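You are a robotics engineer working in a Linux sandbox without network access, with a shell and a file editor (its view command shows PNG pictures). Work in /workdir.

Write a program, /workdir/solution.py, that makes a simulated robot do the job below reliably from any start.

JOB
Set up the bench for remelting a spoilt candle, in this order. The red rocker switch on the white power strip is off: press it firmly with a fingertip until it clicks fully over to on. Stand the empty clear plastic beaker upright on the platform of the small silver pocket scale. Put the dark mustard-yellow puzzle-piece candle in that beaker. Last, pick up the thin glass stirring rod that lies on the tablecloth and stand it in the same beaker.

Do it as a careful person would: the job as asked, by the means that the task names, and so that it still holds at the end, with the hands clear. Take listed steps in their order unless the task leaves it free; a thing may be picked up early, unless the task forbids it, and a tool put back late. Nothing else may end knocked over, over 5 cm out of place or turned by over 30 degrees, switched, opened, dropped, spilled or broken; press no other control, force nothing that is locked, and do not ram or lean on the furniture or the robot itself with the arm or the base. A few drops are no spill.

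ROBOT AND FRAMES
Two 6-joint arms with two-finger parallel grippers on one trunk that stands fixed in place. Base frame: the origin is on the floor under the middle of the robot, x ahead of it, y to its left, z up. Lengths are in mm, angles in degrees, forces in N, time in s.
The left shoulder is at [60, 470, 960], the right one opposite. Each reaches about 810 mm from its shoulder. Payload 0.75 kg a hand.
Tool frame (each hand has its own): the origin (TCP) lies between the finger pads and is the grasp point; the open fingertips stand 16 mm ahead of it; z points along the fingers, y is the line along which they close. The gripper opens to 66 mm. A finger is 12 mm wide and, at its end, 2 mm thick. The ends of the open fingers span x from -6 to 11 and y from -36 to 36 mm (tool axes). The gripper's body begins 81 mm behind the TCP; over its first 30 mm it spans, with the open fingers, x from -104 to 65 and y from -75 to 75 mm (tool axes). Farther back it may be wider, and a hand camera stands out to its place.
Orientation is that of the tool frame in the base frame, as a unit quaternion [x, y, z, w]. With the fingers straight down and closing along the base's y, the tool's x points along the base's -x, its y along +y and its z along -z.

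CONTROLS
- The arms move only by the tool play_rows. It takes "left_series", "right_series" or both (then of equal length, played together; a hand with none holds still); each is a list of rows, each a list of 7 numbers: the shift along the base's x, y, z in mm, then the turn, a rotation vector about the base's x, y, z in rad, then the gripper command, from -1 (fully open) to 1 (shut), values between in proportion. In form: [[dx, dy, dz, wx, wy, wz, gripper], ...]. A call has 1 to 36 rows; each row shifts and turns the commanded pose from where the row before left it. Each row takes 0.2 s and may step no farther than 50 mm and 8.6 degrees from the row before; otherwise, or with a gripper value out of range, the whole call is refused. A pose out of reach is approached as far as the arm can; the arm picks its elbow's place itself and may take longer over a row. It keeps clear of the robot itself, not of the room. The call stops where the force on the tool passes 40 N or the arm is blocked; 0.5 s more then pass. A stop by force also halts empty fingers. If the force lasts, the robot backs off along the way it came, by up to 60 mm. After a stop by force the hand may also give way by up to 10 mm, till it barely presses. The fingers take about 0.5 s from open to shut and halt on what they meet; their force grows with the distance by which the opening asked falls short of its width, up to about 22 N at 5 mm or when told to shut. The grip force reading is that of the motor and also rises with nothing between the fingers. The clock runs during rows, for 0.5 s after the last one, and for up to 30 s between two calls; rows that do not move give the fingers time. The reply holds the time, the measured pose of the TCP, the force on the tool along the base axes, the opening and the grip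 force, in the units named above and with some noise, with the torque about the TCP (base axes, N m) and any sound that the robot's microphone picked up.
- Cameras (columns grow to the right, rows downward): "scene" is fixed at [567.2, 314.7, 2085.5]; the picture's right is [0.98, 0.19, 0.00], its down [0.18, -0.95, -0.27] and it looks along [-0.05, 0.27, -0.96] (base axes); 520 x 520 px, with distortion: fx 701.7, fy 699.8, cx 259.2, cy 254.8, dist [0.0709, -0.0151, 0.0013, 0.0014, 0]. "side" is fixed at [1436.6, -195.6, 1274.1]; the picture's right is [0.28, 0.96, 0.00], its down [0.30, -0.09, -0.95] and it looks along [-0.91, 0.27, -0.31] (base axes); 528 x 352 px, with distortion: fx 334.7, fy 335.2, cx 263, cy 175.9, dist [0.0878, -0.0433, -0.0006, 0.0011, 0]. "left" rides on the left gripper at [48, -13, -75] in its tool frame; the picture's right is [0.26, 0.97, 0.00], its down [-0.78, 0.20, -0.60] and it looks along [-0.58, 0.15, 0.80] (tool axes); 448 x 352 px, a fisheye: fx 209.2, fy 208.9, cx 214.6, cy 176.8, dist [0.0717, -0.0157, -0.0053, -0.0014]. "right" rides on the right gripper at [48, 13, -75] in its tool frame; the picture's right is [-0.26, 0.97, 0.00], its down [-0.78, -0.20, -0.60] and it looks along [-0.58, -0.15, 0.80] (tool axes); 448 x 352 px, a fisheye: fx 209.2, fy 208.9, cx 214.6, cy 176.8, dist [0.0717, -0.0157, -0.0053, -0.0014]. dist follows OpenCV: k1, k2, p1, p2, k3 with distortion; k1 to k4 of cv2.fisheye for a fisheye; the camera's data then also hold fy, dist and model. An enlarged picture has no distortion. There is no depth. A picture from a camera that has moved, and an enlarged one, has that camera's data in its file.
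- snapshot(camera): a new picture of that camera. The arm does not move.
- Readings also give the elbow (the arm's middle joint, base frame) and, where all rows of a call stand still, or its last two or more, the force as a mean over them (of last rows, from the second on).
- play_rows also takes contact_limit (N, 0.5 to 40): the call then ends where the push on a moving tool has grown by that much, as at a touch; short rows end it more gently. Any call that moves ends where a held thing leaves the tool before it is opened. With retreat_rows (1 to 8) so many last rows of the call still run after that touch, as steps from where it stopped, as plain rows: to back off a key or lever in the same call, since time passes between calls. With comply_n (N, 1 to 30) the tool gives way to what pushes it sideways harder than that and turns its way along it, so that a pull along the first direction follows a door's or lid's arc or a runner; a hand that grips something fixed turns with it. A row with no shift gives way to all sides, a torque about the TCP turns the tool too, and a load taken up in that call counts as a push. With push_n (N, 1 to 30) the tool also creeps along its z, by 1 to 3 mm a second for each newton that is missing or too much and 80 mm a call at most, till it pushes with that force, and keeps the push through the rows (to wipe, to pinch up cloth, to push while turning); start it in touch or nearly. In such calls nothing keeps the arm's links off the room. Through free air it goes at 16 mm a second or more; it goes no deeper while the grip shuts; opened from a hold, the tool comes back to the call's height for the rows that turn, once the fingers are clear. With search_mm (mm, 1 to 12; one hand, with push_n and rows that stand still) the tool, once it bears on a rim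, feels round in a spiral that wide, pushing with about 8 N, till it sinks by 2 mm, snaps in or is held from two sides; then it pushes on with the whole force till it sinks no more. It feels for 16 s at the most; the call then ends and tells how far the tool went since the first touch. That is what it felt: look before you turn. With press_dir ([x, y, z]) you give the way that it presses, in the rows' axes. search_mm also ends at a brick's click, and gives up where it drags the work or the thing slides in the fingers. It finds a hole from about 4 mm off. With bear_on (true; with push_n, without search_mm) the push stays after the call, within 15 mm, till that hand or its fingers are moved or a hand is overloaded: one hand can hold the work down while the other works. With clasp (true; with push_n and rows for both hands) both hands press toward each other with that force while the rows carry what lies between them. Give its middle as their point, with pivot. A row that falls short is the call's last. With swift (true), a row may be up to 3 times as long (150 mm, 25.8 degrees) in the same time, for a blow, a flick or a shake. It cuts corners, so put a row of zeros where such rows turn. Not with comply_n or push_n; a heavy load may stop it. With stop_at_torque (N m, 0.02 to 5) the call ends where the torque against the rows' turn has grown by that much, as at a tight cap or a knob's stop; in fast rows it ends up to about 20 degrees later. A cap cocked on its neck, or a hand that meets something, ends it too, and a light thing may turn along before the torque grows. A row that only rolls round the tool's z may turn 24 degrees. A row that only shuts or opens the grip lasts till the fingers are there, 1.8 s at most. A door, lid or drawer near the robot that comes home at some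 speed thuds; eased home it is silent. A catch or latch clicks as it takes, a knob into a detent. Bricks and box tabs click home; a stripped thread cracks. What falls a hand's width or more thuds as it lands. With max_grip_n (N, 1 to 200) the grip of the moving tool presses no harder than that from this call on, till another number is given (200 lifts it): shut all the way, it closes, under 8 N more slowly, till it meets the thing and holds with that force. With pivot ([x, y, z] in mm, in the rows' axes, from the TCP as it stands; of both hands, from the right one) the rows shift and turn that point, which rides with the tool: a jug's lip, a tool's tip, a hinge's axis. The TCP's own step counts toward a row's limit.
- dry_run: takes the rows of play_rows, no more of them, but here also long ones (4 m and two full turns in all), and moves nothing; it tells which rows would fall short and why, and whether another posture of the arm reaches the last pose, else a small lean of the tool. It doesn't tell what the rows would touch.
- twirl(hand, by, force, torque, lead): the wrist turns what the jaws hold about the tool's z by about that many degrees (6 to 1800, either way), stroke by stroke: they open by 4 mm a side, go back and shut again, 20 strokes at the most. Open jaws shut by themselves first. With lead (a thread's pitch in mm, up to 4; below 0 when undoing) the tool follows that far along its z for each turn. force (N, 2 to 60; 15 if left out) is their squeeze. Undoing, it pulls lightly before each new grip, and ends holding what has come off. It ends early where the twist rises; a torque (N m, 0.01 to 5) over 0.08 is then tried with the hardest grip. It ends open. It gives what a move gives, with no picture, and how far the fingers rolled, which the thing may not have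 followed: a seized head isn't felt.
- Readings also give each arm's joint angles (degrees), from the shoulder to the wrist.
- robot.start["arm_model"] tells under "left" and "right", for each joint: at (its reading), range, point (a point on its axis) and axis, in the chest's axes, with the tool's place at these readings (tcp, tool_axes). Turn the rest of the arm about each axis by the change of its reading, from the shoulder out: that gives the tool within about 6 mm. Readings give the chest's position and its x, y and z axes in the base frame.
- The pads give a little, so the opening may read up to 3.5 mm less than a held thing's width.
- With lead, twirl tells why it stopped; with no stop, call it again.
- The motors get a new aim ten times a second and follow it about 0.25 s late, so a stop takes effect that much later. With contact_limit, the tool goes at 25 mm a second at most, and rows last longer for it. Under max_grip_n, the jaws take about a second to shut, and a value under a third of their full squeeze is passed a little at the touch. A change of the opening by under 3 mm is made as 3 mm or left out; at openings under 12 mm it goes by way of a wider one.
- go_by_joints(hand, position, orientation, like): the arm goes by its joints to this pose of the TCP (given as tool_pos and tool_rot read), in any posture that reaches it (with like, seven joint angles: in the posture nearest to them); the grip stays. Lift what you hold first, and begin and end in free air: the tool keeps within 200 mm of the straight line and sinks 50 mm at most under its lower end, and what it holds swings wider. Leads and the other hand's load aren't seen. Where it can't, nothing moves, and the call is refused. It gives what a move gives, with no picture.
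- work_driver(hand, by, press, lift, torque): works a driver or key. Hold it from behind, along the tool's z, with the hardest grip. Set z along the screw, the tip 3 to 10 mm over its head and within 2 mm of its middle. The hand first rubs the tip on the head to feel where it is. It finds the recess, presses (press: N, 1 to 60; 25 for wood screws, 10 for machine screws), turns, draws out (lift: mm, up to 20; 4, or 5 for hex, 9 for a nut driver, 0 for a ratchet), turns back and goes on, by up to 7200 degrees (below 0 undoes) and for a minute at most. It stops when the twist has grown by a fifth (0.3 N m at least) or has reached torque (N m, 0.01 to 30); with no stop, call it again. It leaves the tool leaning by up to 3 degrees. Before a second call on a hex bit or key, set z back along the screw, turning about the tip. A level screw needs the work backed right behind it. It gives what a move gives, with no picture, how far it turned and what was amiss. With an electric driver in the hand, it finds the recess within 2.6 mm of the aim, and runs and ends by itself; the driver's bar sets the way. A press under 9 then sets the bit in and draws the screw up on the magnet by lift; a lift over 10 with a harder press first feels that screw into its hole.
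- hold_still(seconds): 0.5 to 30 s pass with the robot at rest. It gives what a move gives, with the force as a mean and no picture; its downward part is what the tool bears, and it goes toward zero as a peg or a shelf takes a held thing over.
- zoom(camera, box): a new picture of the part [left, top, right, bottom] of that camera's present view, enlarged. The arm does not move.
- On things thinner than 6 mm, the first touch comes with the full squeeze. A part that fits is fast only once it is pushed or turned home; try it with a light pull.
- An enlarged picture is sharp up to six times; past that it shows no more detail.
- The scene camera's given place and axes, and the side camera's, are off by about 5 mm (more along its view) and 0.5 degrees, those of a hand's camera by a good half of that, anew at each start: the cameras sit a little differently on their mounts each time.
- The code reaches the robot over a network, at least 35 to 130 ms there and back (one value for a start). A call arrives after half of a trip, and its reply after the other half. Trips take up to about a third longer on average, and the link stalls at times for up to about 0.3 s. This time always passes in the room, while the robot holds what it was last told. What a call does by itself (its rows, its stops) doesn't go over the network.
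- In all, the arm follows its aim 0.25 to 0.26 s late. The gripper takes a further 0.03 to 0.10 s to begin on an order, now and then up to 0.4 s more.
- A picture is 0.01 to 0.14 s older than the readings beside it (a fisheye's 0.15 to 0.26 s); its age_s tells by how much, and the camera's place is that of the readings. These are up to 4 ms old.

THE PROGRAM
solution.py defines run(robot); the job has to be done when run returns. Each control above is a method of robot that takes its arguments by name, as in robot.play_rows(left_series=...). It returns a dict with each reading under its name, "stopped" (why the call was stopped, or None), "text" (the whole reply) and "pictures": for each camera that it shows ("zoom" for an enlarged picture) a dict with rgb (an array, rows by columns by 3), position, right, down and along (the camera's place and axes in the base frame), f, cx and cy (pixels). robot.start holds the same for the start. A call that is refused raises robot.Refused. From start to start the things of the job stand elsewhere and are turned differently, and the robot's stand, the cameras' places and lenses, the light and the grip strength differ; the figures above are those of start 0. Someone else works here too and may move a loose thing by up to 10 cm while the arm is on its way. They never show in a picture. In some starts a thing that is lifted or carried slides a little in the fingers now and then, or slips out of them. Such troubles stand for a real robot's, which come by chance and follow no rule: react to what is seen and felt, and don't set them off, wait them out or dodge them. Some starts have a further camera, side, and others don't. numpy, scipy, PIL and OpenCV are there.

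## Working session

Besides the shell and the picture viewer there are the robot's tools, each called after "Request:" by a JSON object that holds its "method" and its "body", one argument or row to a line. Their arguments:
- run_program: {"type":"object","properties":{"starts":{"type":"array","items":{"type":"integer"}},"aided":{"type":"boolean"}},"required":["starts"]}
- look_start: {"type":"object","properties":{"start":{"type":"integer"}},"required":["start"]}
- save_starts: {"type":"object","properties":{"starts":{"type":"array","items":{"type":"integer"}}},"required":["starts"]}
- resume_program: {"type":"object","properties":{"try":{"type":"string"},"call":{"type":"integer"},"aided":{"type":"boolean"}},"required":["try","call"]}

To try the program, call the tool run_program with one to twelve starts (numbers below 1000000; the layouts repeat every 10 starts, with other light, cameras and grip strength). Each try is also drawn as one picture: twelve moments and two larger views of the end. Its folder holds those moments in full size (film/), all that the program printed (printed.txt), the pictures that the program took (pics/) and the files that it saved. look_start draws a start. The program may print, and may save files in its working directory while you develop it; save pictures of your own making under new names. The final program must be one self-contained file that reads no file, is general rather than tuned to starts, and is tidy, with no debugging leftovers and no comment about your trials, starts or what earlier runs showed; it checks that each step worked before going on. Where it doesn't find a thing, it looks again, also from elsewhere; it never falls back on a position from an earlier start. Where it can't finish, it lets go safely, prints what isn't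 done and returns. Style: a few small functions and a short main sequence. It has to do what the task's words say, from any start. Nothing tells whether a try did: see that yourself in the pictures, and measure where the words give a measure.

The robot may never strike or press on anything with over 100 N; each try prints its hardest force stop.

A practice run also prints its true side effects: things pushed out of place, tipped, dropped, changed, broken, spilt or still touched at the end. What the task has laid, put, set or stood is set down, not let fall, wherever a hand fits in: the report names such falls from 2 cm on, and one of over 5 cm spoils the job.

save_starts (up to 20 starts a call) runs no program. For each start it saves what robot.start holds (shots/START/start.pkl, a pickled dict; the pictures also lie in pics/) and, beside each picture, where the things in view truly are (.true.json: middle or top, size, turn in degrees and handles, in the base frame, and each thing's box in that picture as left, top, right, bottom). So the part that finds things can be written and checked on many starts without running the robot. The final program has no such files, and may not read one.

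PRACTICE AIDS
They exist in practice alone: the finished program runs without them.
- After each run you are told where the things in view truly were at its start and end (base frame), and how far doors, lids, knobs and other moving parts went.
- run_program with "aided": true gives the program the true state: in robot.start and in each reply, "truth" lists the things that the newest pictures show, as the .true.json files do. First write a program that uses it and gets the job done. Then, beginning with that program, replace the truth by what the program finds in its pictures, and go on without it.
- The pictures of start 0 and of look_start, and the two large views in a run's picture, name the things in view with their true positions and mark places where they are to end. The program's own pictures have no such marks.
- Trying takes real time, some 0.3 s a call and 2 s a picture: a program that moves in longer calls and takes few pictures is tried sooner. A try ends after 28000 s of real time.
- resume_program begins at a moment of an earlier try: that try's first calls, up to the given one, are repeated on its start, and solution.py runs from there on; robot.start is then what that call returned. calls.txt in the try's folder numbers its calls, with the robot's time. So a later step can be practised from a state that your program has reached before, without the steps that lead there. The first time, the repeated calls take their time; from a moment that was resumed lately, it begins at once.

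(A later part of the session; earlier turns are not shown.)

```bash
cd /workdir && ls && wc -l src/* dev/wrap.py && cat src/a_head.py src/b_pics.py
```

```text
__pycache__
build.sh
dev
mont.py
pics
runs
shots
solution.py
src
start0
t1.py
t10.py
t11.py
t12.py
t13.py
t14.py
t15.py
t16.py
t17.py
t18.py
t19.py
t2.py
t20.py
t21.py
t22.py
t23.py
t24.py
t3.py
t4.py
t5.py
t6.py
t7.py
t8.py
t9.py
   71 src/a_head.py
  148 src/b_pics.py
  171 src/c_find.py
  235 src/d_arm.py
  331 src/e_job.py
   44 dev/wrap.py
 1000 total
"""Sets up the candle bench: switch on, beaker on the scale, candle and stirring rod in the beaker.

The overhead camera gives a map of the patterned tablecloth. A hand camera finds its true pose by
matching the pattern with that map, and finds each thing again from close by before it is touched.
Lengths are in mm and angles in degrees, in the base frame as the overhead camera sees it.
"""
from collections import namedtuple
from itertools import product

import cv2
import numpy as np
from scipy import ndimage
from scipy.optimize import least_squares
from scipy.signal import fftconvolve
from scipy.spatial.transform import Rotation

TABLE = 760.0
ROCKER_TOP = TABLE + 33
PLATFORM = TABLE + 17
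BEAKER_HEIGHT, RIM_RADIUS, WALL_RADIUS, BASE_RADIUS = 91.0, 36.3, 33.5, 32.0
CANDLE_HEIGHT, CANDLE_THICKNESS = 44.0, 13.0
ROD_LENGTH, ROD_RADIUS = 160.0, 2.5
STAND_FRONT, STAND_TOP = 185.0, 885.0
SHOULDER = np.array([60.0, 470.0, 960.0])
UP = np.array([0.0, 0.0, 1.0])

Thing = namedtuple("Thing", "at yaw score")


class Trouble(Exception):
    """A step can't be done."""


# ---------------------------------------------------------------- geometry

def turn(axis, degrees):
    return Rotation.from_euler(axis, degrees, degrees=True).as_matrix()


def matrix(rotvec):
    return Rotation.from_rotvec(rotvec).as_matrix()


def rotvec(rot):
    return Rotation.from_matrix(rot).as_rotvec()


def unit(v):
    return v / np.linalg.norm(v, axis=-1, keepdims=True)


def heading(yaw):
    return turn("z", yaw)[:, 0]


def bearing(v):
    return np.degrees(np.arctan2(v[1], v[0]))


def wrap(angle):
    return (angle + 180) % 360 - 180


def level(point, z):
    return np.array([point[0], point[1], z], float)


def apart(a, b):
    return np.hypot(a[0] - b[0], a[1] - b[1])


# ---------------------------------------------------------------- pictures

def axes(pic):
    return np.column_stack([pic["right"], pic["down"], pic["along"]])


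def placed(pic, position, rot):
    return dict(pic, position=position, right=rot[:, 0], down=rot[:, 1], along=rot[:, 2])


def project(pic, points):
    c = (np.asarray(points, float) - pic["position"]) @ axes(pic)
    if pic.get("model") == "fisheye":
        r = np.hypot(c[..., 0], c[..., 1]) + 1e-9
        t = np.minimum(np.arctan2(r, c[..., 2]), 1.5)
        gain = t * np.polyval([*pic["dist"][::-1], 1], t * t) / r
    else:
        gain = 1 / np.maximum(c[..., 2], 1e-3)
    return np.stack([pic["cx"] + pic["f"] * gain * c[..., 0],
                     pic["cy"] + pic.get("fy", pic["f"]) * gain * c[..., 1]], -1)


def balanced(pic):
    """The picture with colours scaled so that the cloth is white, about (1, 1, 1)."""
    rgb = pic["rgb"].astype(np.float32)
    light = rgb.min(2)
    low, high = np.percentile(light, [82, 94])
    return dict(pic, rgb=rgb / np.maximum(rgb[(light >= low) & (light <= high)].mean(0), 1e-3))


def grid(centre, half, z, step=1.0, yaw=0.0):
    a = np.arange(-int(half / step), int(half / step) + 1) * step
    return level(centre, z) + a[:, None, None] * heading(yaw) + a[None, :, None] * heading(yaw + 90)


def sample(pic, points):
    """The colours that the picture has at these places."""
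    return cv2.remap(pic["rgb"], np.float32(project(pic, points)), None, cv2.INTER_LINEAR)


def blur(image, sigma):
    return cv2.GaussianBlur(image.astype(np.float32), (0, 0), sigma)


def disc(size):
    return cv2.getStructuringElement(cv2.MORPH_ELLIPSE, (size, size))


def peak(score):
    return np.unravel_index(score.argmax(), score.shape)


def overhead(robot):
    """The scene camera's view as one sharp picture, pieced together from enlarged parts."""
    whole = robot.snapshot(camera="scene")["pictures"]["scene"]
    height, width = whole["rgb"].shape[:2]
    guide = cv2.resize(whole["rgb"], (3 * width, 3 * height)).astype(np.float32)
    view = {key: whole[key] for key in ("position", "right", "down", "along")}
    view.update({key: 3 * whole[key] for key in ("f", "cx", "cy")}, rgb=np.zeros_like(guide))
    for i, j in product((0, 0.32, 0.64), repeat=2):
        box = [int(i * width), int(j * height), int((i + 0.36) * width), int((j + 0.36) * height)]
        part = robot.zoom(camera="scene", box=box)["pictures"]["zoom"]
        k = view["f"] / part["f"]
        shift = np.array([[k, 0, view["cx"] - k * part["cx"]], [0, k, view["cy"] - k * part["cy"]]])
        rgb = cv2.warpAffine(np.float32(part["rgb"]), shift, guide.shape[1::-1], borderValue=(-999,) * 3)
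        inside = cv2.erode(np.uint8(rgb.min(2) >= 0), disc(7)) > 0
        view["rgb"][inside] = rgb[inside] * guide[inside].mean(0) / rgb[inside].mean(0)
    return balanced(view)


# ---------------------------------------------------------------- locating a camera over the cloth

def ink(rgb):
    """How much darker than the cloth around it each place is; zero on dark things."""
    grey = blur(rgb.mean(2), 0.8)
    cloth = cv2.blur(cv2.morphologyEx(grey, cv2.MORPH_CLOSE, np.ones((19, 19), np.uint8)), (9, 9)) + 0.01
    dark = cv2.dilate(((grey < 0.22) | (cloth < 0.42)).astype(np.uint8), disc(7)) > 0
    return np.where(dark, 0, np.clip(0.94 - grey / cloth, 0, 0.4)).astype(np.float32)


class Cloth:
    """A map of the tablecloth's pattern."""

    def __init__(self, view):
        along = view["along"]
        self.centre = view["position"] + along * (TABLE - view["position"][2]) / along[2]
        self.points = grid(self.centre, 650, TABLE)
        rgb = sample(view, self.points)
        self.ink = ink(rgb)
        red, green, blue = np.moveaxis(blur(rgb, 1.5), 2, 0)
        leaves = blur(self.ink * (2 * green - red - blue > 0.015 * (red + green + blue)), 7)
        leaves[:30], leaves[-30:], leaves[:, :30], leaves[:, -30:] = 0, 0, 0, 0
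        self.spots = np.argwhere((leaves == ndimage.maximum_filter(leaves, 15)) & (leaves > 0.06))
        self.area = np.float32(ndimage.distance_transform_edt(leaves < 0.06) < 60)

    def cut_out(self, view):
        """The view from above, black wherever it is far from the pattern."""
        rows, columns = [0, 0, 1300, 1300], [0, 1300, 0, 1300]
        warp = cv2.getPerspectiveTransform(np.float32([columns, rows]).T.copy(),
                                           np.float32(project(view, self.points[rows, columns])))
        return dict(view, rgb=view["rgb"] * cv2.warpPerspective(self.area, warp, view["rgb"].shape[1::-1])[..., None])

    def matches(self, pic, slack, sigma):
        """Places on the map, and the directions (camera axes) in which the picture shows them."""
        size, half, eye = 22, 330, pic["position"]
        origin = np.round(eye + 100 * pic["along"] - self.points[0, 0])[:2].astype(int)
        points = grid(self.points[0, 0, :2] + origin, half, TABLE)
        seen, known = blur(ink(sample(pic, points)), sigma), blur(self.ink, sigma)
        places, found, n = [], [], size + slack
        for i, j in self.spots:
            a, b = np.array([i, j]) - origin + half
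            if min(a, b, 2 * half - a, 2 * half - b) < n or apart(points[a, b], eye) > 3 * (eye[2] - TABLE):
                continue
            fit = cv2.matchTemplate(seen[a - n:a + n + 1, b - n:b + n + 1],
                                    known[i - size:i + size + 1, j - size:j + size + 1], cv2.TM_CCOEFF_NORMED)
            u, v = peak(fit)
            if fit[u, v] > 0.65 and 0 < min(u, v) and max(u, v) < 2 * slack:
                fine = [(l - r) / (2 * (l - 2 * m + r) - 1e-9) for l, m, r in (fit[u - 1:u + 2, v], fit[u, v - 1:v + 2])]
                places.append(points[a, b])
                found.append(points[a, b] + [u - slack + fine[0], v - slack + fine[1], 0])
        return np.reshape(places, (-1, 3)), unit(np.reshape(found, (-1, 3)) - eye) @ axes(pic)

    def locate(self, pic):
        """The picture with its camera's true pose, or None if too little of the pattern matches."""
        eye, rot, x = pic["position"], axes(pic), np.zeros(6)

        def misses(x):
            return unit((places - eye - x[:3]) @ (matrix(x[3:]) @ rot)) - ways

        for slack, sigma, scales in ((50, 2.5, (0.02, 0.008)), (12, 1.2, (0.008, 0.003)), (5, 0.6, (0.003,))):
            places, ways = self.matches(placed(pic, eye + x[:3], matrix(x[3:]) @ rot), slack, sigma)
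            if len(places) < 4:
                return None
            if slack == 50:
                want, got = unit(places - eye), ways @ rot.T
                guesses = [np.r_[0, 0, 0, Rotation.align_vectors(want[[i, j]], got[[i, j]])[0].as_rotvec()]
                           for i in range(len(places)) for j in range(i)]
                x = min(guesses, key=lambda x: np.minimum(np.linalg.norm(misses(x), axis=1), 0.05).sum()
                        + 0.1 * np.linalg.norm(x))
            for scale in scales:
                x = least_squares(lambda x: np.r_[misses(x).ravel() / scale, x[:3] / 30, x[3:] / 0.3], x,
                                  loss="cauchy", x_scale=[100] * 3 + [1] * 3).x
        good = (np.linalg.norm(misses(x), axis=1) < 0.005).sum()
        if good < max(5, len(places) / 2) or np.linalg.norm(x[:3]) > 45:
            return None
        return dict(placed(pic, eye + x[:3], matrix(x[3:]) @ rot), good=good)
```

```bash
cd /workdir && cat src/c_find.py
```

```text
# ---------------------------------------------------------------- finding the things

def blobs(mask, least, most):
    count, labels, stats, _ = cv2.connectedComponentsWithStats(mask.astype(np.uint8))
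    return [labels == k for k in range(1, count) if least < stats[k, 4] < most]


def best_of(things, least):
    return max((t for t in things if t.score > least), key=lambda t: t.score, default=None)


def outside(points, near, reach):
    """Which of the points lie beyond the area searched, or beyond the reach of both arms."""
    x, y = points[..., 0], points[..., 1]
    return (np.hypot(x - near[0], y - near[1]) > reach) | (np.hypot(x - SHOULDER[0], abs(y) - SHOULDER[1]) > 800)


def likeness(image, pattern, noise):
    """The correlation with the pattern at each place; faint contrast counts for little."""
    even = np.full_like(pattern, 1 / pattern.size)
    mean, square = (cv2.matchTemplate(power, even, cv2.TM_CCORR) for power in (image, image ** 2))
    shared = cv2.matchTemplate(image, (pattern - pattern.mean()) * even / pattern.std(), cv2.TM_CCORR)
    return shared / np.sqrt(np.maximum(square - mean ** 2, 0) + noise ** 2)


def sweep(pic, near, reach, z, rate, yaws, step):
    """Where and at which yaw the view from above is rated highest. Things are under 180 mm long."""
    found = []
    for yaw in yaws:
        points = grid(near, reach + 90, z, step, yaw)
        score = rate(sample(pic, points), step) - 9 * outside(points, near, reach)
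        found.append(Thing(points[peak(score)], yaw, score.max()))
    return max(found, key=lambda t: t.score)


def find_switch(pic, near, reach):
    """The red rocker; its yaw points along the strip, toward the dark plug."""
    points = grid(near, reach + 20, ROCKER_TOP - 1)
    red, green, blue = np.moveaxis(sample(pic, points), 2, 0)
    found = []
    for blob in blobs((red > 2.2 * green) & (red > 2.2 * blue) & (red > 0.3), 200, 750):
        (x, y), (a, b), yaw = cv2.minAreaRect(np.float32(points[blob][:, :2]))
        at, yaw = np.array([x, y, ROCKER_TOP]), yaw + 90 * (a > b)
        white = np.minimum(sample(pic, grid(at, 95, ROCKER_TOP, yaw=yaw)).mean(2) / 0.6, 1)
        plug = white[:, np.r_[70:78, 113:121]].mean(1) - white[:, 85:106].mean(1)
        shape = blob.sum() / (a * b + a + b) - abs(max(a, b) - 25) / 25 - abs(min(a, b) - 16) / 25
        found.append(Thing(at, yaw + 180 * (plug[:50].sum() > plug[-50:].sum()), shape * white[75:116, 73:118].mean()))
    return best_of(found, 0.25)


def rate_scale(rgb, step):
    """Likeness to the scale's blue panel with its display and two keys, for a platform at each place."""
    u, v = np.meshgrid(np.arange(34, 75, step), np.arange(-24, 24.1, step), indexing="ij")
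    display = (u > 36.5) & (u < 49.5) & (abs(v) < 18)
    keys = (u > 58.5) & (u < 72) & (abs(v) > 4) & (abs(v) < 23.5)
    rgb = blur(rgb, 1 / step)
    grey, green = rgb.mean(2), (rgb[..., 1] - rgb[..., 2]) / (rgb.mean(2) + 0.2)
    fit = (likeness(grey, blur(0.8 * display + keys, 1 / step), 0.02)
           + likeness(green, blur(display + 0.25 * keys, 1 / step), 0.015)) / 2
    score, i, j = np.zeros_like(grey), int(34 / step), int(24 / step)
    score[:len(fit) - i, j:j + fit.shape[1]] = fit[i:]
    return score


def find_scale(pic, near, reach):
    """The middle of the scale's platform; its yaw points toward the keys."""
    rough = sweep(pic, near, reach, PLATFORM, rate_scale, range(0, 360, 10), 2)
    return best_of([sweep(pic, rough.at, 12, PLATFORM, rate_scale, rough.yaw + np.arange(-7, 8), 1)], 0.6)


def ring(pic, points, radius):
    """How well the edges in the picture line up all round a level circle about each of the points."""
    grey = blur(sample(pic, points).mean(2), 0.6)
    slope = cv2.Sobel(grey, -1, 0, 1) + 1j * cv2.Sobel(grey, -1, 1, 0)
    edges = slope ** 2 / (abs(slope) ** 2 + 0.07 ** 2) * (cv2.erode(grey, disc(5)) > 0.2)
    span = np.arange(-40, 41)
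    offset = span[:, None] + 1j * span
    weight = np.exp(-0.5 * (abs(offset) - radius) ** 2)
    along, *lobes = (fftconvolve(edges, np.exp(-1j * k * np.angle(offset)) * weight / weight.sum(), "same")
                     for k in (2, 6, -2))
    return np.maximum(along.real - abs(lobes[0] + lobes[1].conj()) / 2, 0)


def find_beaker(pic, near, reach):
    """The middle of the upright beaker's base, at the height of near, by the circles of rim and base."""
    points = grid(near, reach + 45, near[2])
    score = np.sqrt(ring(pic, points + UP * BEAKER_HEIGHT, RIM_RADIUS) * ring(pic, points + UP, BASE_RADIUS))
    if reach > 100:
        red, _, blue = np.moveaxis(cv2.blur(sample(pic, points + 45 * UP), (41, 41)), 2, 0)
        score *= 0.7 * (blue > 0.86 * red) * (red > 0.4)
    score -= 9 * outside(points, near, reach)
    return best_of([Thing(points[peak(score)], 0, score.max())], 0.25)


def mustard(rgb):
    """How much each colour is the candle's, from 0 to 1."""
    red, green, blue = np.moveaxis(rgb + 1e-3, -1, 0)
    return np.clip(np.minimum.reduce([(0.87 - blue / red) / 0.2, (0.99 - green / red) / 0.06,
                                      (green / red - 0.62) / 0.08, (red - 0.1) / 0.08]), 0, 1)


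def candle_shape():
    """Points on the faces of the standing candle, from the middle of its body's foot."""
    u, w = np.meshgrid(np.arange(-17.5, 27, 0.7), np.arange(0, 44, 0.7))
    inside = ((u < 17.5) & (w < 35)) | (np.hypot(u, w - 38.5) < 5.5) | (np.hypot(u - 21, w - 17.5) < 5.5)
    return np.vstack([np.column_stack([u[inside], np.full(inside.sum(), v), w[inside]])
                      for v in np.linspace(-6.3, 6.3, 9)])


def fit_candle(pic, at, yaws):
    """Where and at which yaw the candle's outline and its white wick fit the picture best."""
    eye, points, shape, found = pic["position"], grid(at, 64, TABLE + 20), candle_shape(), []
    colour = mustard(sample(pic, points))
    tops = sample(pic, grid(at, 16, TABLE + CANDLE_HEIGHT + 2, 0.5))[..., 2]
    wick = cv2.morphologyEx(blur(tops, 1), cv2.MORPH_TOPHAT, disc(11)) * (blur(tops, 8) < 0.6)
    wick = np.minimum(blur(cv2.dilate(wick, disc(7)), 2)[::2, ::2], 0.25)
    for yaw in yaws:
        rays = at + shape @ turn("z", yaw).T - eye
        cells = np.round(eye + rays * (TABLE + 20 - eye[2]) / rays[:, 2:] - points[16, 16])[:, :2].astype(int)
        outline = np.zeros((97, 97), np.float32)
        outline[tuple(np.clip(cells, 0, 96).T)] = 1
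        outline = cv2.morphologyEx(outline, cv2.MORPH_CLOSE, disc(3))
        border = cv2.dilate(outline, disc(11)) - outline
        score = cv2.matchTemplate(colour, outline / outline.sum() - border / border.sum(), cv2.TM_CCORR) + 0.4 * wick
        found.append(Thing(at + [*np.subtract(peak(score), 16), 0], yaw, score.max()))
    return max(found, key=lambda t: t.score)


def find_candle(pic, near, reach):
    """The foot of the standing candle, under its top knob; its yaw points toward the side knob."""
    points, found = grid(near, reach + 30, TABLE + 20), []
    rgb = sample(pic, points)
    for blob in blobs(cv2.morphologyEx(np.uint8(mustard(rgb) > 0.9), cv2.MORPH_OPEN, disc(3)), 150, 3000):
        rough = fit_candle(pic, level(points[blob].mean(0), TABLE), range(0, 360, 10))
        found.append(fit_candle(pic, rough.at, rough.yaw + np.arange(-8, 9, 2)))
    return best_of(found, 0.68)


def rate_rod(rgb, step):
    """Likeness to the rod, by its two edges, lying along the first axis with its middle at each place."""
    red, green, blue = cv2.split(rgb)
    grey = blur((red + green + blue) / 3, 0.6)
    along, across = (cv2.blur(cv2.Sobel(grey, -1, *order) ** 2, (1, 3)) for order in ((0, 1), (1, 0)))
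    edge = (across - along) / (across + along + 0.12 ** 2)
    edges = np.minimum(*((np.roll(edge, 2 * side, 1) + np.roll(edge, 3 * side, 1)) / 2 for side in (-1, 1)))
    sides = np.roll(grey, 6, 1), np.roll(grey, -6, 1)
    clear, shade = np.minimum(*sides) > 0.35, np.maximum(*sides) < 0.35
    edges = np.maximum(edges, 0) * (grey > 0.2) * (abs(green - blue) + abs(green - red) < 0.25 * grey)
    evidence = 0.7 * np.minimum(edges / 0.2 - 1, 1) * clear + 0.4 * edges * (clear | shade)
    pattern = np.pad(np.ones((int(ROD_LENGTH) + 1, 1), np.float32), ((10, 10), (0, 0)), constant_values=-0.5)
    return cv2.filter2D(np.float32(evidence), -1, pattern / ROD_LENGTH)


def find_rod(pic, near, reach):
    """The middle of the lying rod."""
    z = TABLE + ROD_RADIUS
    rough = sweep(pic, near, reach, z, rate_rod, range(0, 180, 3), 1)
    return best_of([sweep(pic, rough.at, 15, z, rate_rod, rough.yaw + np.arange(-2, 2.1, 0.5), 1)], 0.0)


def standing_rod(change, base):
    """How clearly a picture of the changes shows a rod that stands in the beaker and leans on its rim."""
    changed = dict(change, rgb=np.minimum(blur(abs(change["rgb"] - 1).max(2), 1) / 0.08, 1))
    circle = np.array([heading(yaw) for yaw in range(0, 360, 3)])
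    feet, rests = base + 3 * UP + 28 * circle[::2, None], base + BEAKER_HEIGHT * UP + 31 * circle
    way = unit(rests - feet).reshape(-1, 1, 3)
    line = np.repeat(feet, len(circle), 0) + np.arange(40, ROD_LENGTH - 8, 3)[:, None] * way
    aside = 6 * unit(np.cross(way, line - change["position"]))
    middle, left, right = (sample(changed, line + side * aside) for side in (0, -1, 1))
    return (middle - np.maximum(left, right)).mean(1).max()
```

```bash
cd /workdir && cat src/d_arm.py
```

```text
# ---------------------------------------------------------------- the arms

DOWN = np.diag([-1.0, 1.0, -1.0])
UPPER_ARM, FOREARM, HAND = 306.0, 300.0, 215.7
LEVER = 150.0
TRAVEL = TABLE + 185
OPEN = 66.0

Pose = namedtuple("Pose", "tip rot")


def pointing(yaw, tilt=0.0, lean=0.0):
    """Fingers down and closing across the heading yaw, then tilted toward it and leant sideways."""
    return turn("ZXY", [yaw, lean, -tilt]) @ DOWN


def raised(pose, height):
    return Pose(pose.tip + height * UP, pose.rot)


def vantage(rot, target, z):
    """The pose at height z from which the hand's camera sees the target clear of the fingers."""
    eye, ray = rot @ [46, 0, -91], rot @ [-0.2, 0, 1]
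    return Pose(target - eye - ray * (target[2] - z - eye[2]) / ray[2], rot)


def hand_points(width):
    """Points on the outside of the fingers and the hand, in tool axes from the fingertips."""
    fingers = [(x * (5.3 + 0.33 * d), y * (width / 2 + 1.5 + 0.46 * min(d, 60)), -d)
               for d in (15, 30, 45, 60, 80) for x in (-1, 0, 1) for y in (-1, 1)]
    body = [(x, y, -100) for x in (-105, -50, 0, 65) for y in (-60, -30, 0, 30, 60)]
    return np.array(fingers + body)


def tip_corners(rgb, expected, inward):
    """The pixels of the two fingertips' near inner corners, from where they are expected."""
    grey = blur(rgb.mean(2), 0.7)
    dark = cv2.morphologyEx(np.uint8(grey < 0.33), cv2.MORPH_OPEN, disc(3))
    corners = []
    for spot, way in zip(expected, unit(inward)):
        near = cv2.circle(np.zeros_like(dark), (int(spot[0]), int(spot[1])), 50, 1, -1)
        finger = max(blobs(dark * near, 0, np.inf), key=np.sum, default=near)
        pixels = np.argwhere(finger)[:, ::-1]
        corners.append(pixels[pixels @ way > (pixels @ way).max() - 0.7].mean(0) + way)
    return np.array(corners)


class Arm:
    """One arm. Its tip and rot are the fingertips' true pose, as far as its camera has told."""

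    def __init__(self, robot, side):
        self.robot, self.side = robot, side
        self.shoulder = SHOULDER * [1, 1 if side == "left" else -1, 1]
        self.tip_offset, self.backdrop, self.measured = np.array([2.0, 0.0, 16.0]), 0, False
        self.fixes, self.joint_errors, self.rest = [], np.zeros(6), np.zeros(6)
        self.opening = OPEN
        self.read(robot.start)
        self.aim = self.reading

    def read(self, reply):
        self.reply = reply
        self.width, self.force = reply[f"{self.side}_grip_width"], np.array(reply[f"{self.side}_contact_force"])
        tool = Rotation.from_quat(reply[f"{self.side}_tool_rot"]).as_matrix()
        self.reading = Pose(np.array(reply[f"{self.side}_tool_pos"], float), tool)
        tip = self.reading.tip + tool @ self.tip_offset
        self.slopes = self.jacobian(reply[f"{self.side}_joint angles"], tip)
        self.error = self.slopes @ self.joint_errors + self.rest
        self.tip, self.rot = tip + self.error[:3], matrix(self.error[3:] / LEVER) @ tool

    def jacobian(self, angles, point):
        """How the point shifts and the tool turns for three degrees of each joint."""
        model = self.robot.start["arm_model"][self.side]
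        rot, shift, columns = np.eye(3), np.array(self.robot.start["chest position"]), []
        for axis, pivot, at, angle in zip(np.array(model["axis"]), np.array(model["point"]), model["at"], angles):
            if axis.any():
                columns.append(np.r_[np.cross(rot @ axis, point - rot @ pivot - shift), LEVER * rot @ axis])
                step = matrix(axis * np.radians(angle - at))
                rot, shift = rot @ step, shift + rot @ (pivot - step @ pivot)
        return np.transpose(columns) * np.radians(3)

    def strain(self, pose, obstacles=(), width=30.0):
        """How awkward a pose is: about 0 if easy, over 100 if out of reach or too near an obstacle."""
        wrist = pose.tip - HAND * pose.rot[:, 2] - self.shoulder
        span = np.linalg.norm(wrist)
        bend = np.arccos(np.clip((span ** 2 - UPPER_ARM ** 2 - FOREARM ** 2) / (2 * UPPER_ARM * FOREARM), -1, 1))
        slope = np.arccos(wrist[2] / span) + np.arctan2(UPPER_ARM * np.sin(bend), FOREARM + UPPER_ARM * np.cos(bend))
        hand = turn("ZY", [bearing(wrist), np.degrees(slope) - 90]).T @ pose.rot
        flex = np.degrees(np.arccos(np.clip(hand[0, 2], -1, 1)))
        twist, roll = abs(bearing([-hand[2, 2], hand[1, 2]])), abs(bearing([-hand[0, 0], hand[0, 1]]))
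        points = pose.tip + hand_points(width) @ pose.rot.T
        gaps = [np.maximum(points[:, 0] - STAND_FRONT, points[:, 2] - STAND_TOP).min(), points[30:, 2].min() - TABLE]
        gaps += [np.maximum(np.hypot(*(points - top).T[:2]) - radius, points[:, 2] - top[2]).min()
                 for top, radius in obstacles]
        excess = [(span - 535) / 50, (32 - flex) / 20, (flex - 108) / 14, (twist - 110) / 50, (roll - 140) / 28,
                  (25 - min(gaps)) / 22]
        return 100 * (np.maximum(excess, 0) ** 3).sum() + roll / 90

    def play(self, aims, rests=0, **options):
        """Commands the TCP through the poses. Gives the reason if the arm was stopped."""
        grip, rows = 1 - 2 * self.opening / OPEN, []
        for aim in aims:
            rows.append([*map(float, aim.tip - self.aim.tip), *map(float, rotvec(aim.rot @ self.aim.rot.T)), grip])
            self.aim = aim
        rows += [[0.0] * 6 + [grip]] * rests
        for first in range(0, len(rows), 36):
            self.read(self.robot.play_rows(**{f"{self.side}_series": rows[first:first + 36]}, **options))
            if self.reply["stopped"]:
                self.aim = self.reading
                break
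        return self.reply["stopped"]

    def angles(self, pose):
        """Yaw, tilt and lean of a pose, with the yaw on the side that the wrist can turn through."""
        yaw, lean, tilt = Rotation.from_matrix(pose.rot @ DOWN).as_euler("ZXY", degrees=True)
        outward = bearing(pose.tip - HAND * pose.rot[:, 2] - self.shoulder)
        return np.array([outward + wrap(yaw - outward), -tilt, lean])

    def go(self, *poses, step=35.0):
        """Takes the fingertips through the poses in straight lines, to within the arm's sag."""
        aims, last = [], Pose(self.aim.tip + self.aim.rot @ self.tip_offset, self.aim.rot)
        for pose in poses:
            goal = Pose(pose.tip - self.error[:3], matrix(-self.error[3:] / LEVER) @ pose.rot)
            a, b = self.angles(last), self.angles(goal)
            count = int(max(np.linalg.norm(goal.tip - last.tip) / step, abs(b - a).sum() * 5 / step)) + 1
            for k in np.arange(1, count + 1) / count:
                rot, tip = pointing(*(a + k * (b - a))), last.tip + k * (goal.tip - last.tip)
                x, y, z = tip - HAND * rot[:, 2] - self.shoulder
                beyond = max(np.hypot(x, y) - np.sqrt(max(588 ** 2 - z ** 2, 0)), 0)
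                aims.append(Pose(tip - beyond * heading(bearing([x, y])) - rot @ self.tip_offset, rot))
            last = goal
        self.play(aims, rests=1)
        self.check()

    def check(self):
        if self.reply["stopped"]:
            raise Trouble(f"the {self.side} arm was stopped ({self.reply['stopped']})")
        if np.linalg.norm(self.aim.tip - self.reading.tip) > 40:
            self.aim = self.reading
            raise Trouble(f"the {self.side} arm fell short")

    def travel(self, pose, height=TRAVEL, step=35.0):
        """Up, across and down to the pose."""
        height = max(height, pose.tip[2])
        self.go(Pose(level(self.tip, max(height, self.tip[2])), self.rot), Pose(level(pose.tip, height), pose.rot),
                pose, step=step)

    def nudge(self, shift, spin=np.zeros(3), step=12.0, **options):
        """Shifts and turns the command from where it is, so that the arm's sag stays as it is."""
        count = int(max(np.linalg.norm(shift) / step, np.linalg.norm(spin) / 0.06)) + 1
        aims = [Pose(self.aim.tip + k * np.asarray(shift), matrix(k * spin) @ self.aim.rot)
                for k in np.arange(1, count + 1) / count]
        return self.play(aims, rests=1, **options)

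    def settle(self, pose, within=1.0, below=2.0, above=1.5, tries=5):
        """Works the fingertips to the pose against sag and friction. Gives what is still missing."""
        if self.reading.tip[2] < self.aim.tip[2] - 5 and self.tip[2] > pose.tip[2] + above:
            self.go(raised(pose, 8), step=20)
        for _ in range(tries):
            miss, spin = pose.tip - self.tip, rotvec(pose.rot @ self.rot.T)
            level_enough = -above < miss[2] < below
            if level_enough and np.hypot(*miss[:2]) < within and np.linalg.norm(spin) < 0.04:
                break
            spin *= np.linalg.norm(spin) > 0.025
            self.nudge(miss * [1, 1, not level_enough] - np.cross(spin, self.rot @ self.tip_offset), spin)
            self.check()
        return pose.tip - self.tip

    def rise(self, height):
        """Lifts by the shoulder alone: while its friction holds, the fingers don't wander."""
        goal = self.tip[2] + height
        for slack in (15, 3, 3):
            if self.tip[2] > goal - 3:
                return
            arm = self.aim.tip - self.shoulder
            spin = heading(bearing(arm) - 90) * (goal - self.tip[2] + slack) / np.hypot(*arm[:2])
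            count = int((goal - self.tip[2] + slack) / 12) + 1
            swings = [matrix(spin * k / count) for k in range(1, count + 1)]
            self.play([Pose(self.shoulder + swing @ arm, swing @ self.aim.rot) for swing in swings], rests=1)
            self.check()

    def grip(self, opening, **options):
        self.opening = opening
        self.play([], rests=3, **options)

    def park(self):
        self.opening = OPEN
        self.go(Pose(level(self.tip, max(self.tip[2], TRAVEL + 20)), self.rot),
                Pose(np.array([240.0, 0.96 * self.shoulder[1], 1095.0]), DOWN))

    def corrected(self, pic):
        spin = matrix(self.error[3:] / LEVER)
        return placed(balanced(pic), self.tip + spin @ (pic["position"] - self.tip + self.error[:3]), spin @ axes(pic))

    def look(self, cloth):
        """A picture of the hand's camera, which also tells anew where the hand truly is."""
        raw = self.robot.snapshot(camera=self.side)["pictures"][self.side]
        seen = cloth.locate(self.corrected(raw))
        self.sure = seen is not None
        if self.sure:
            spin, tip = axes(seen) @ axes(raw).T, self.tip - self.error[:3]
            error = np.r_[seen["position"] + spin @ (tip - raw["position"]) - tip, LEVER * rotvec(spin)]
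            self.fixes.append(np.c_[self.slopes, 10 * np.eye(6)[:, :3], error] * ([[0.3]] * 3 + [[1]] * 3))
            table = np.vstack(self.fixes + [np.eye(9, 10)])
            self.joint_errors = np.linalg.lstsq(table[:, :9], table[:, 9], rcond=None)[0][:6]
            self.rest = error - self.slopes @ self.joint_errors
            self.read(self.reply)
        return self.corrected(raw)

    def closer(self, pic, point, half):
        """An enlargement of the picture just taken, round the point."""
        height, width = pic["rgb"].shape[:2]
        size = int(np.clip(pic["f"] * half / np.linalg.norm(point - pic["position"]), 35, 130))
        x, y = np.clip(project(pic, point), size, [width - size, height - size]).astype(int).tolist()
        return self.corrected(self.robot.zoom(camera=self.side, box=[x - size, y - size, x + size, y + size])["pictures"]["zoom"])

    def measure_fingers(self):
        """Finds the open fingertips in the hand's camera: they stay dark while the background changes."""
        pic = balanced(self.robot.zoom(camera=self.side, box=[120, 50, 330, 260])["pictures"]["zoom"])
        self.backdrop = np.maximum(self.backdrop, pic["rgb"])
        corners = np.array([[5.25, side * (self.width / 2 + 0.75), 0] for side in (-1, 1)])

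        def pixels(points):
            return project(pic, self.reading.tip + points @ self.reading.rot.T)

        expected = pixels(corners + self.tip_offset)
        behind = pixels(corners * [1, 1.12, 1] + self.tip_offset - [6, 0, 6])
        seen = tip_corners(self.backdrop, expected, expected - behind)
        fit = least_squares(lambda offset: (pixels(corners + offset) - seen).ravel(), self.tip_offset)
        log("fingers", self.side, fit.x, abs(fit.fun).max())
        change = np.linalg.norm(fit.x - self.tip_offset)
        if abs(fit.fun).max() < 4 and change < 11:
            self.tip_offset, self.measured = fit.x, change < 1
            self.read(self.reply)
```

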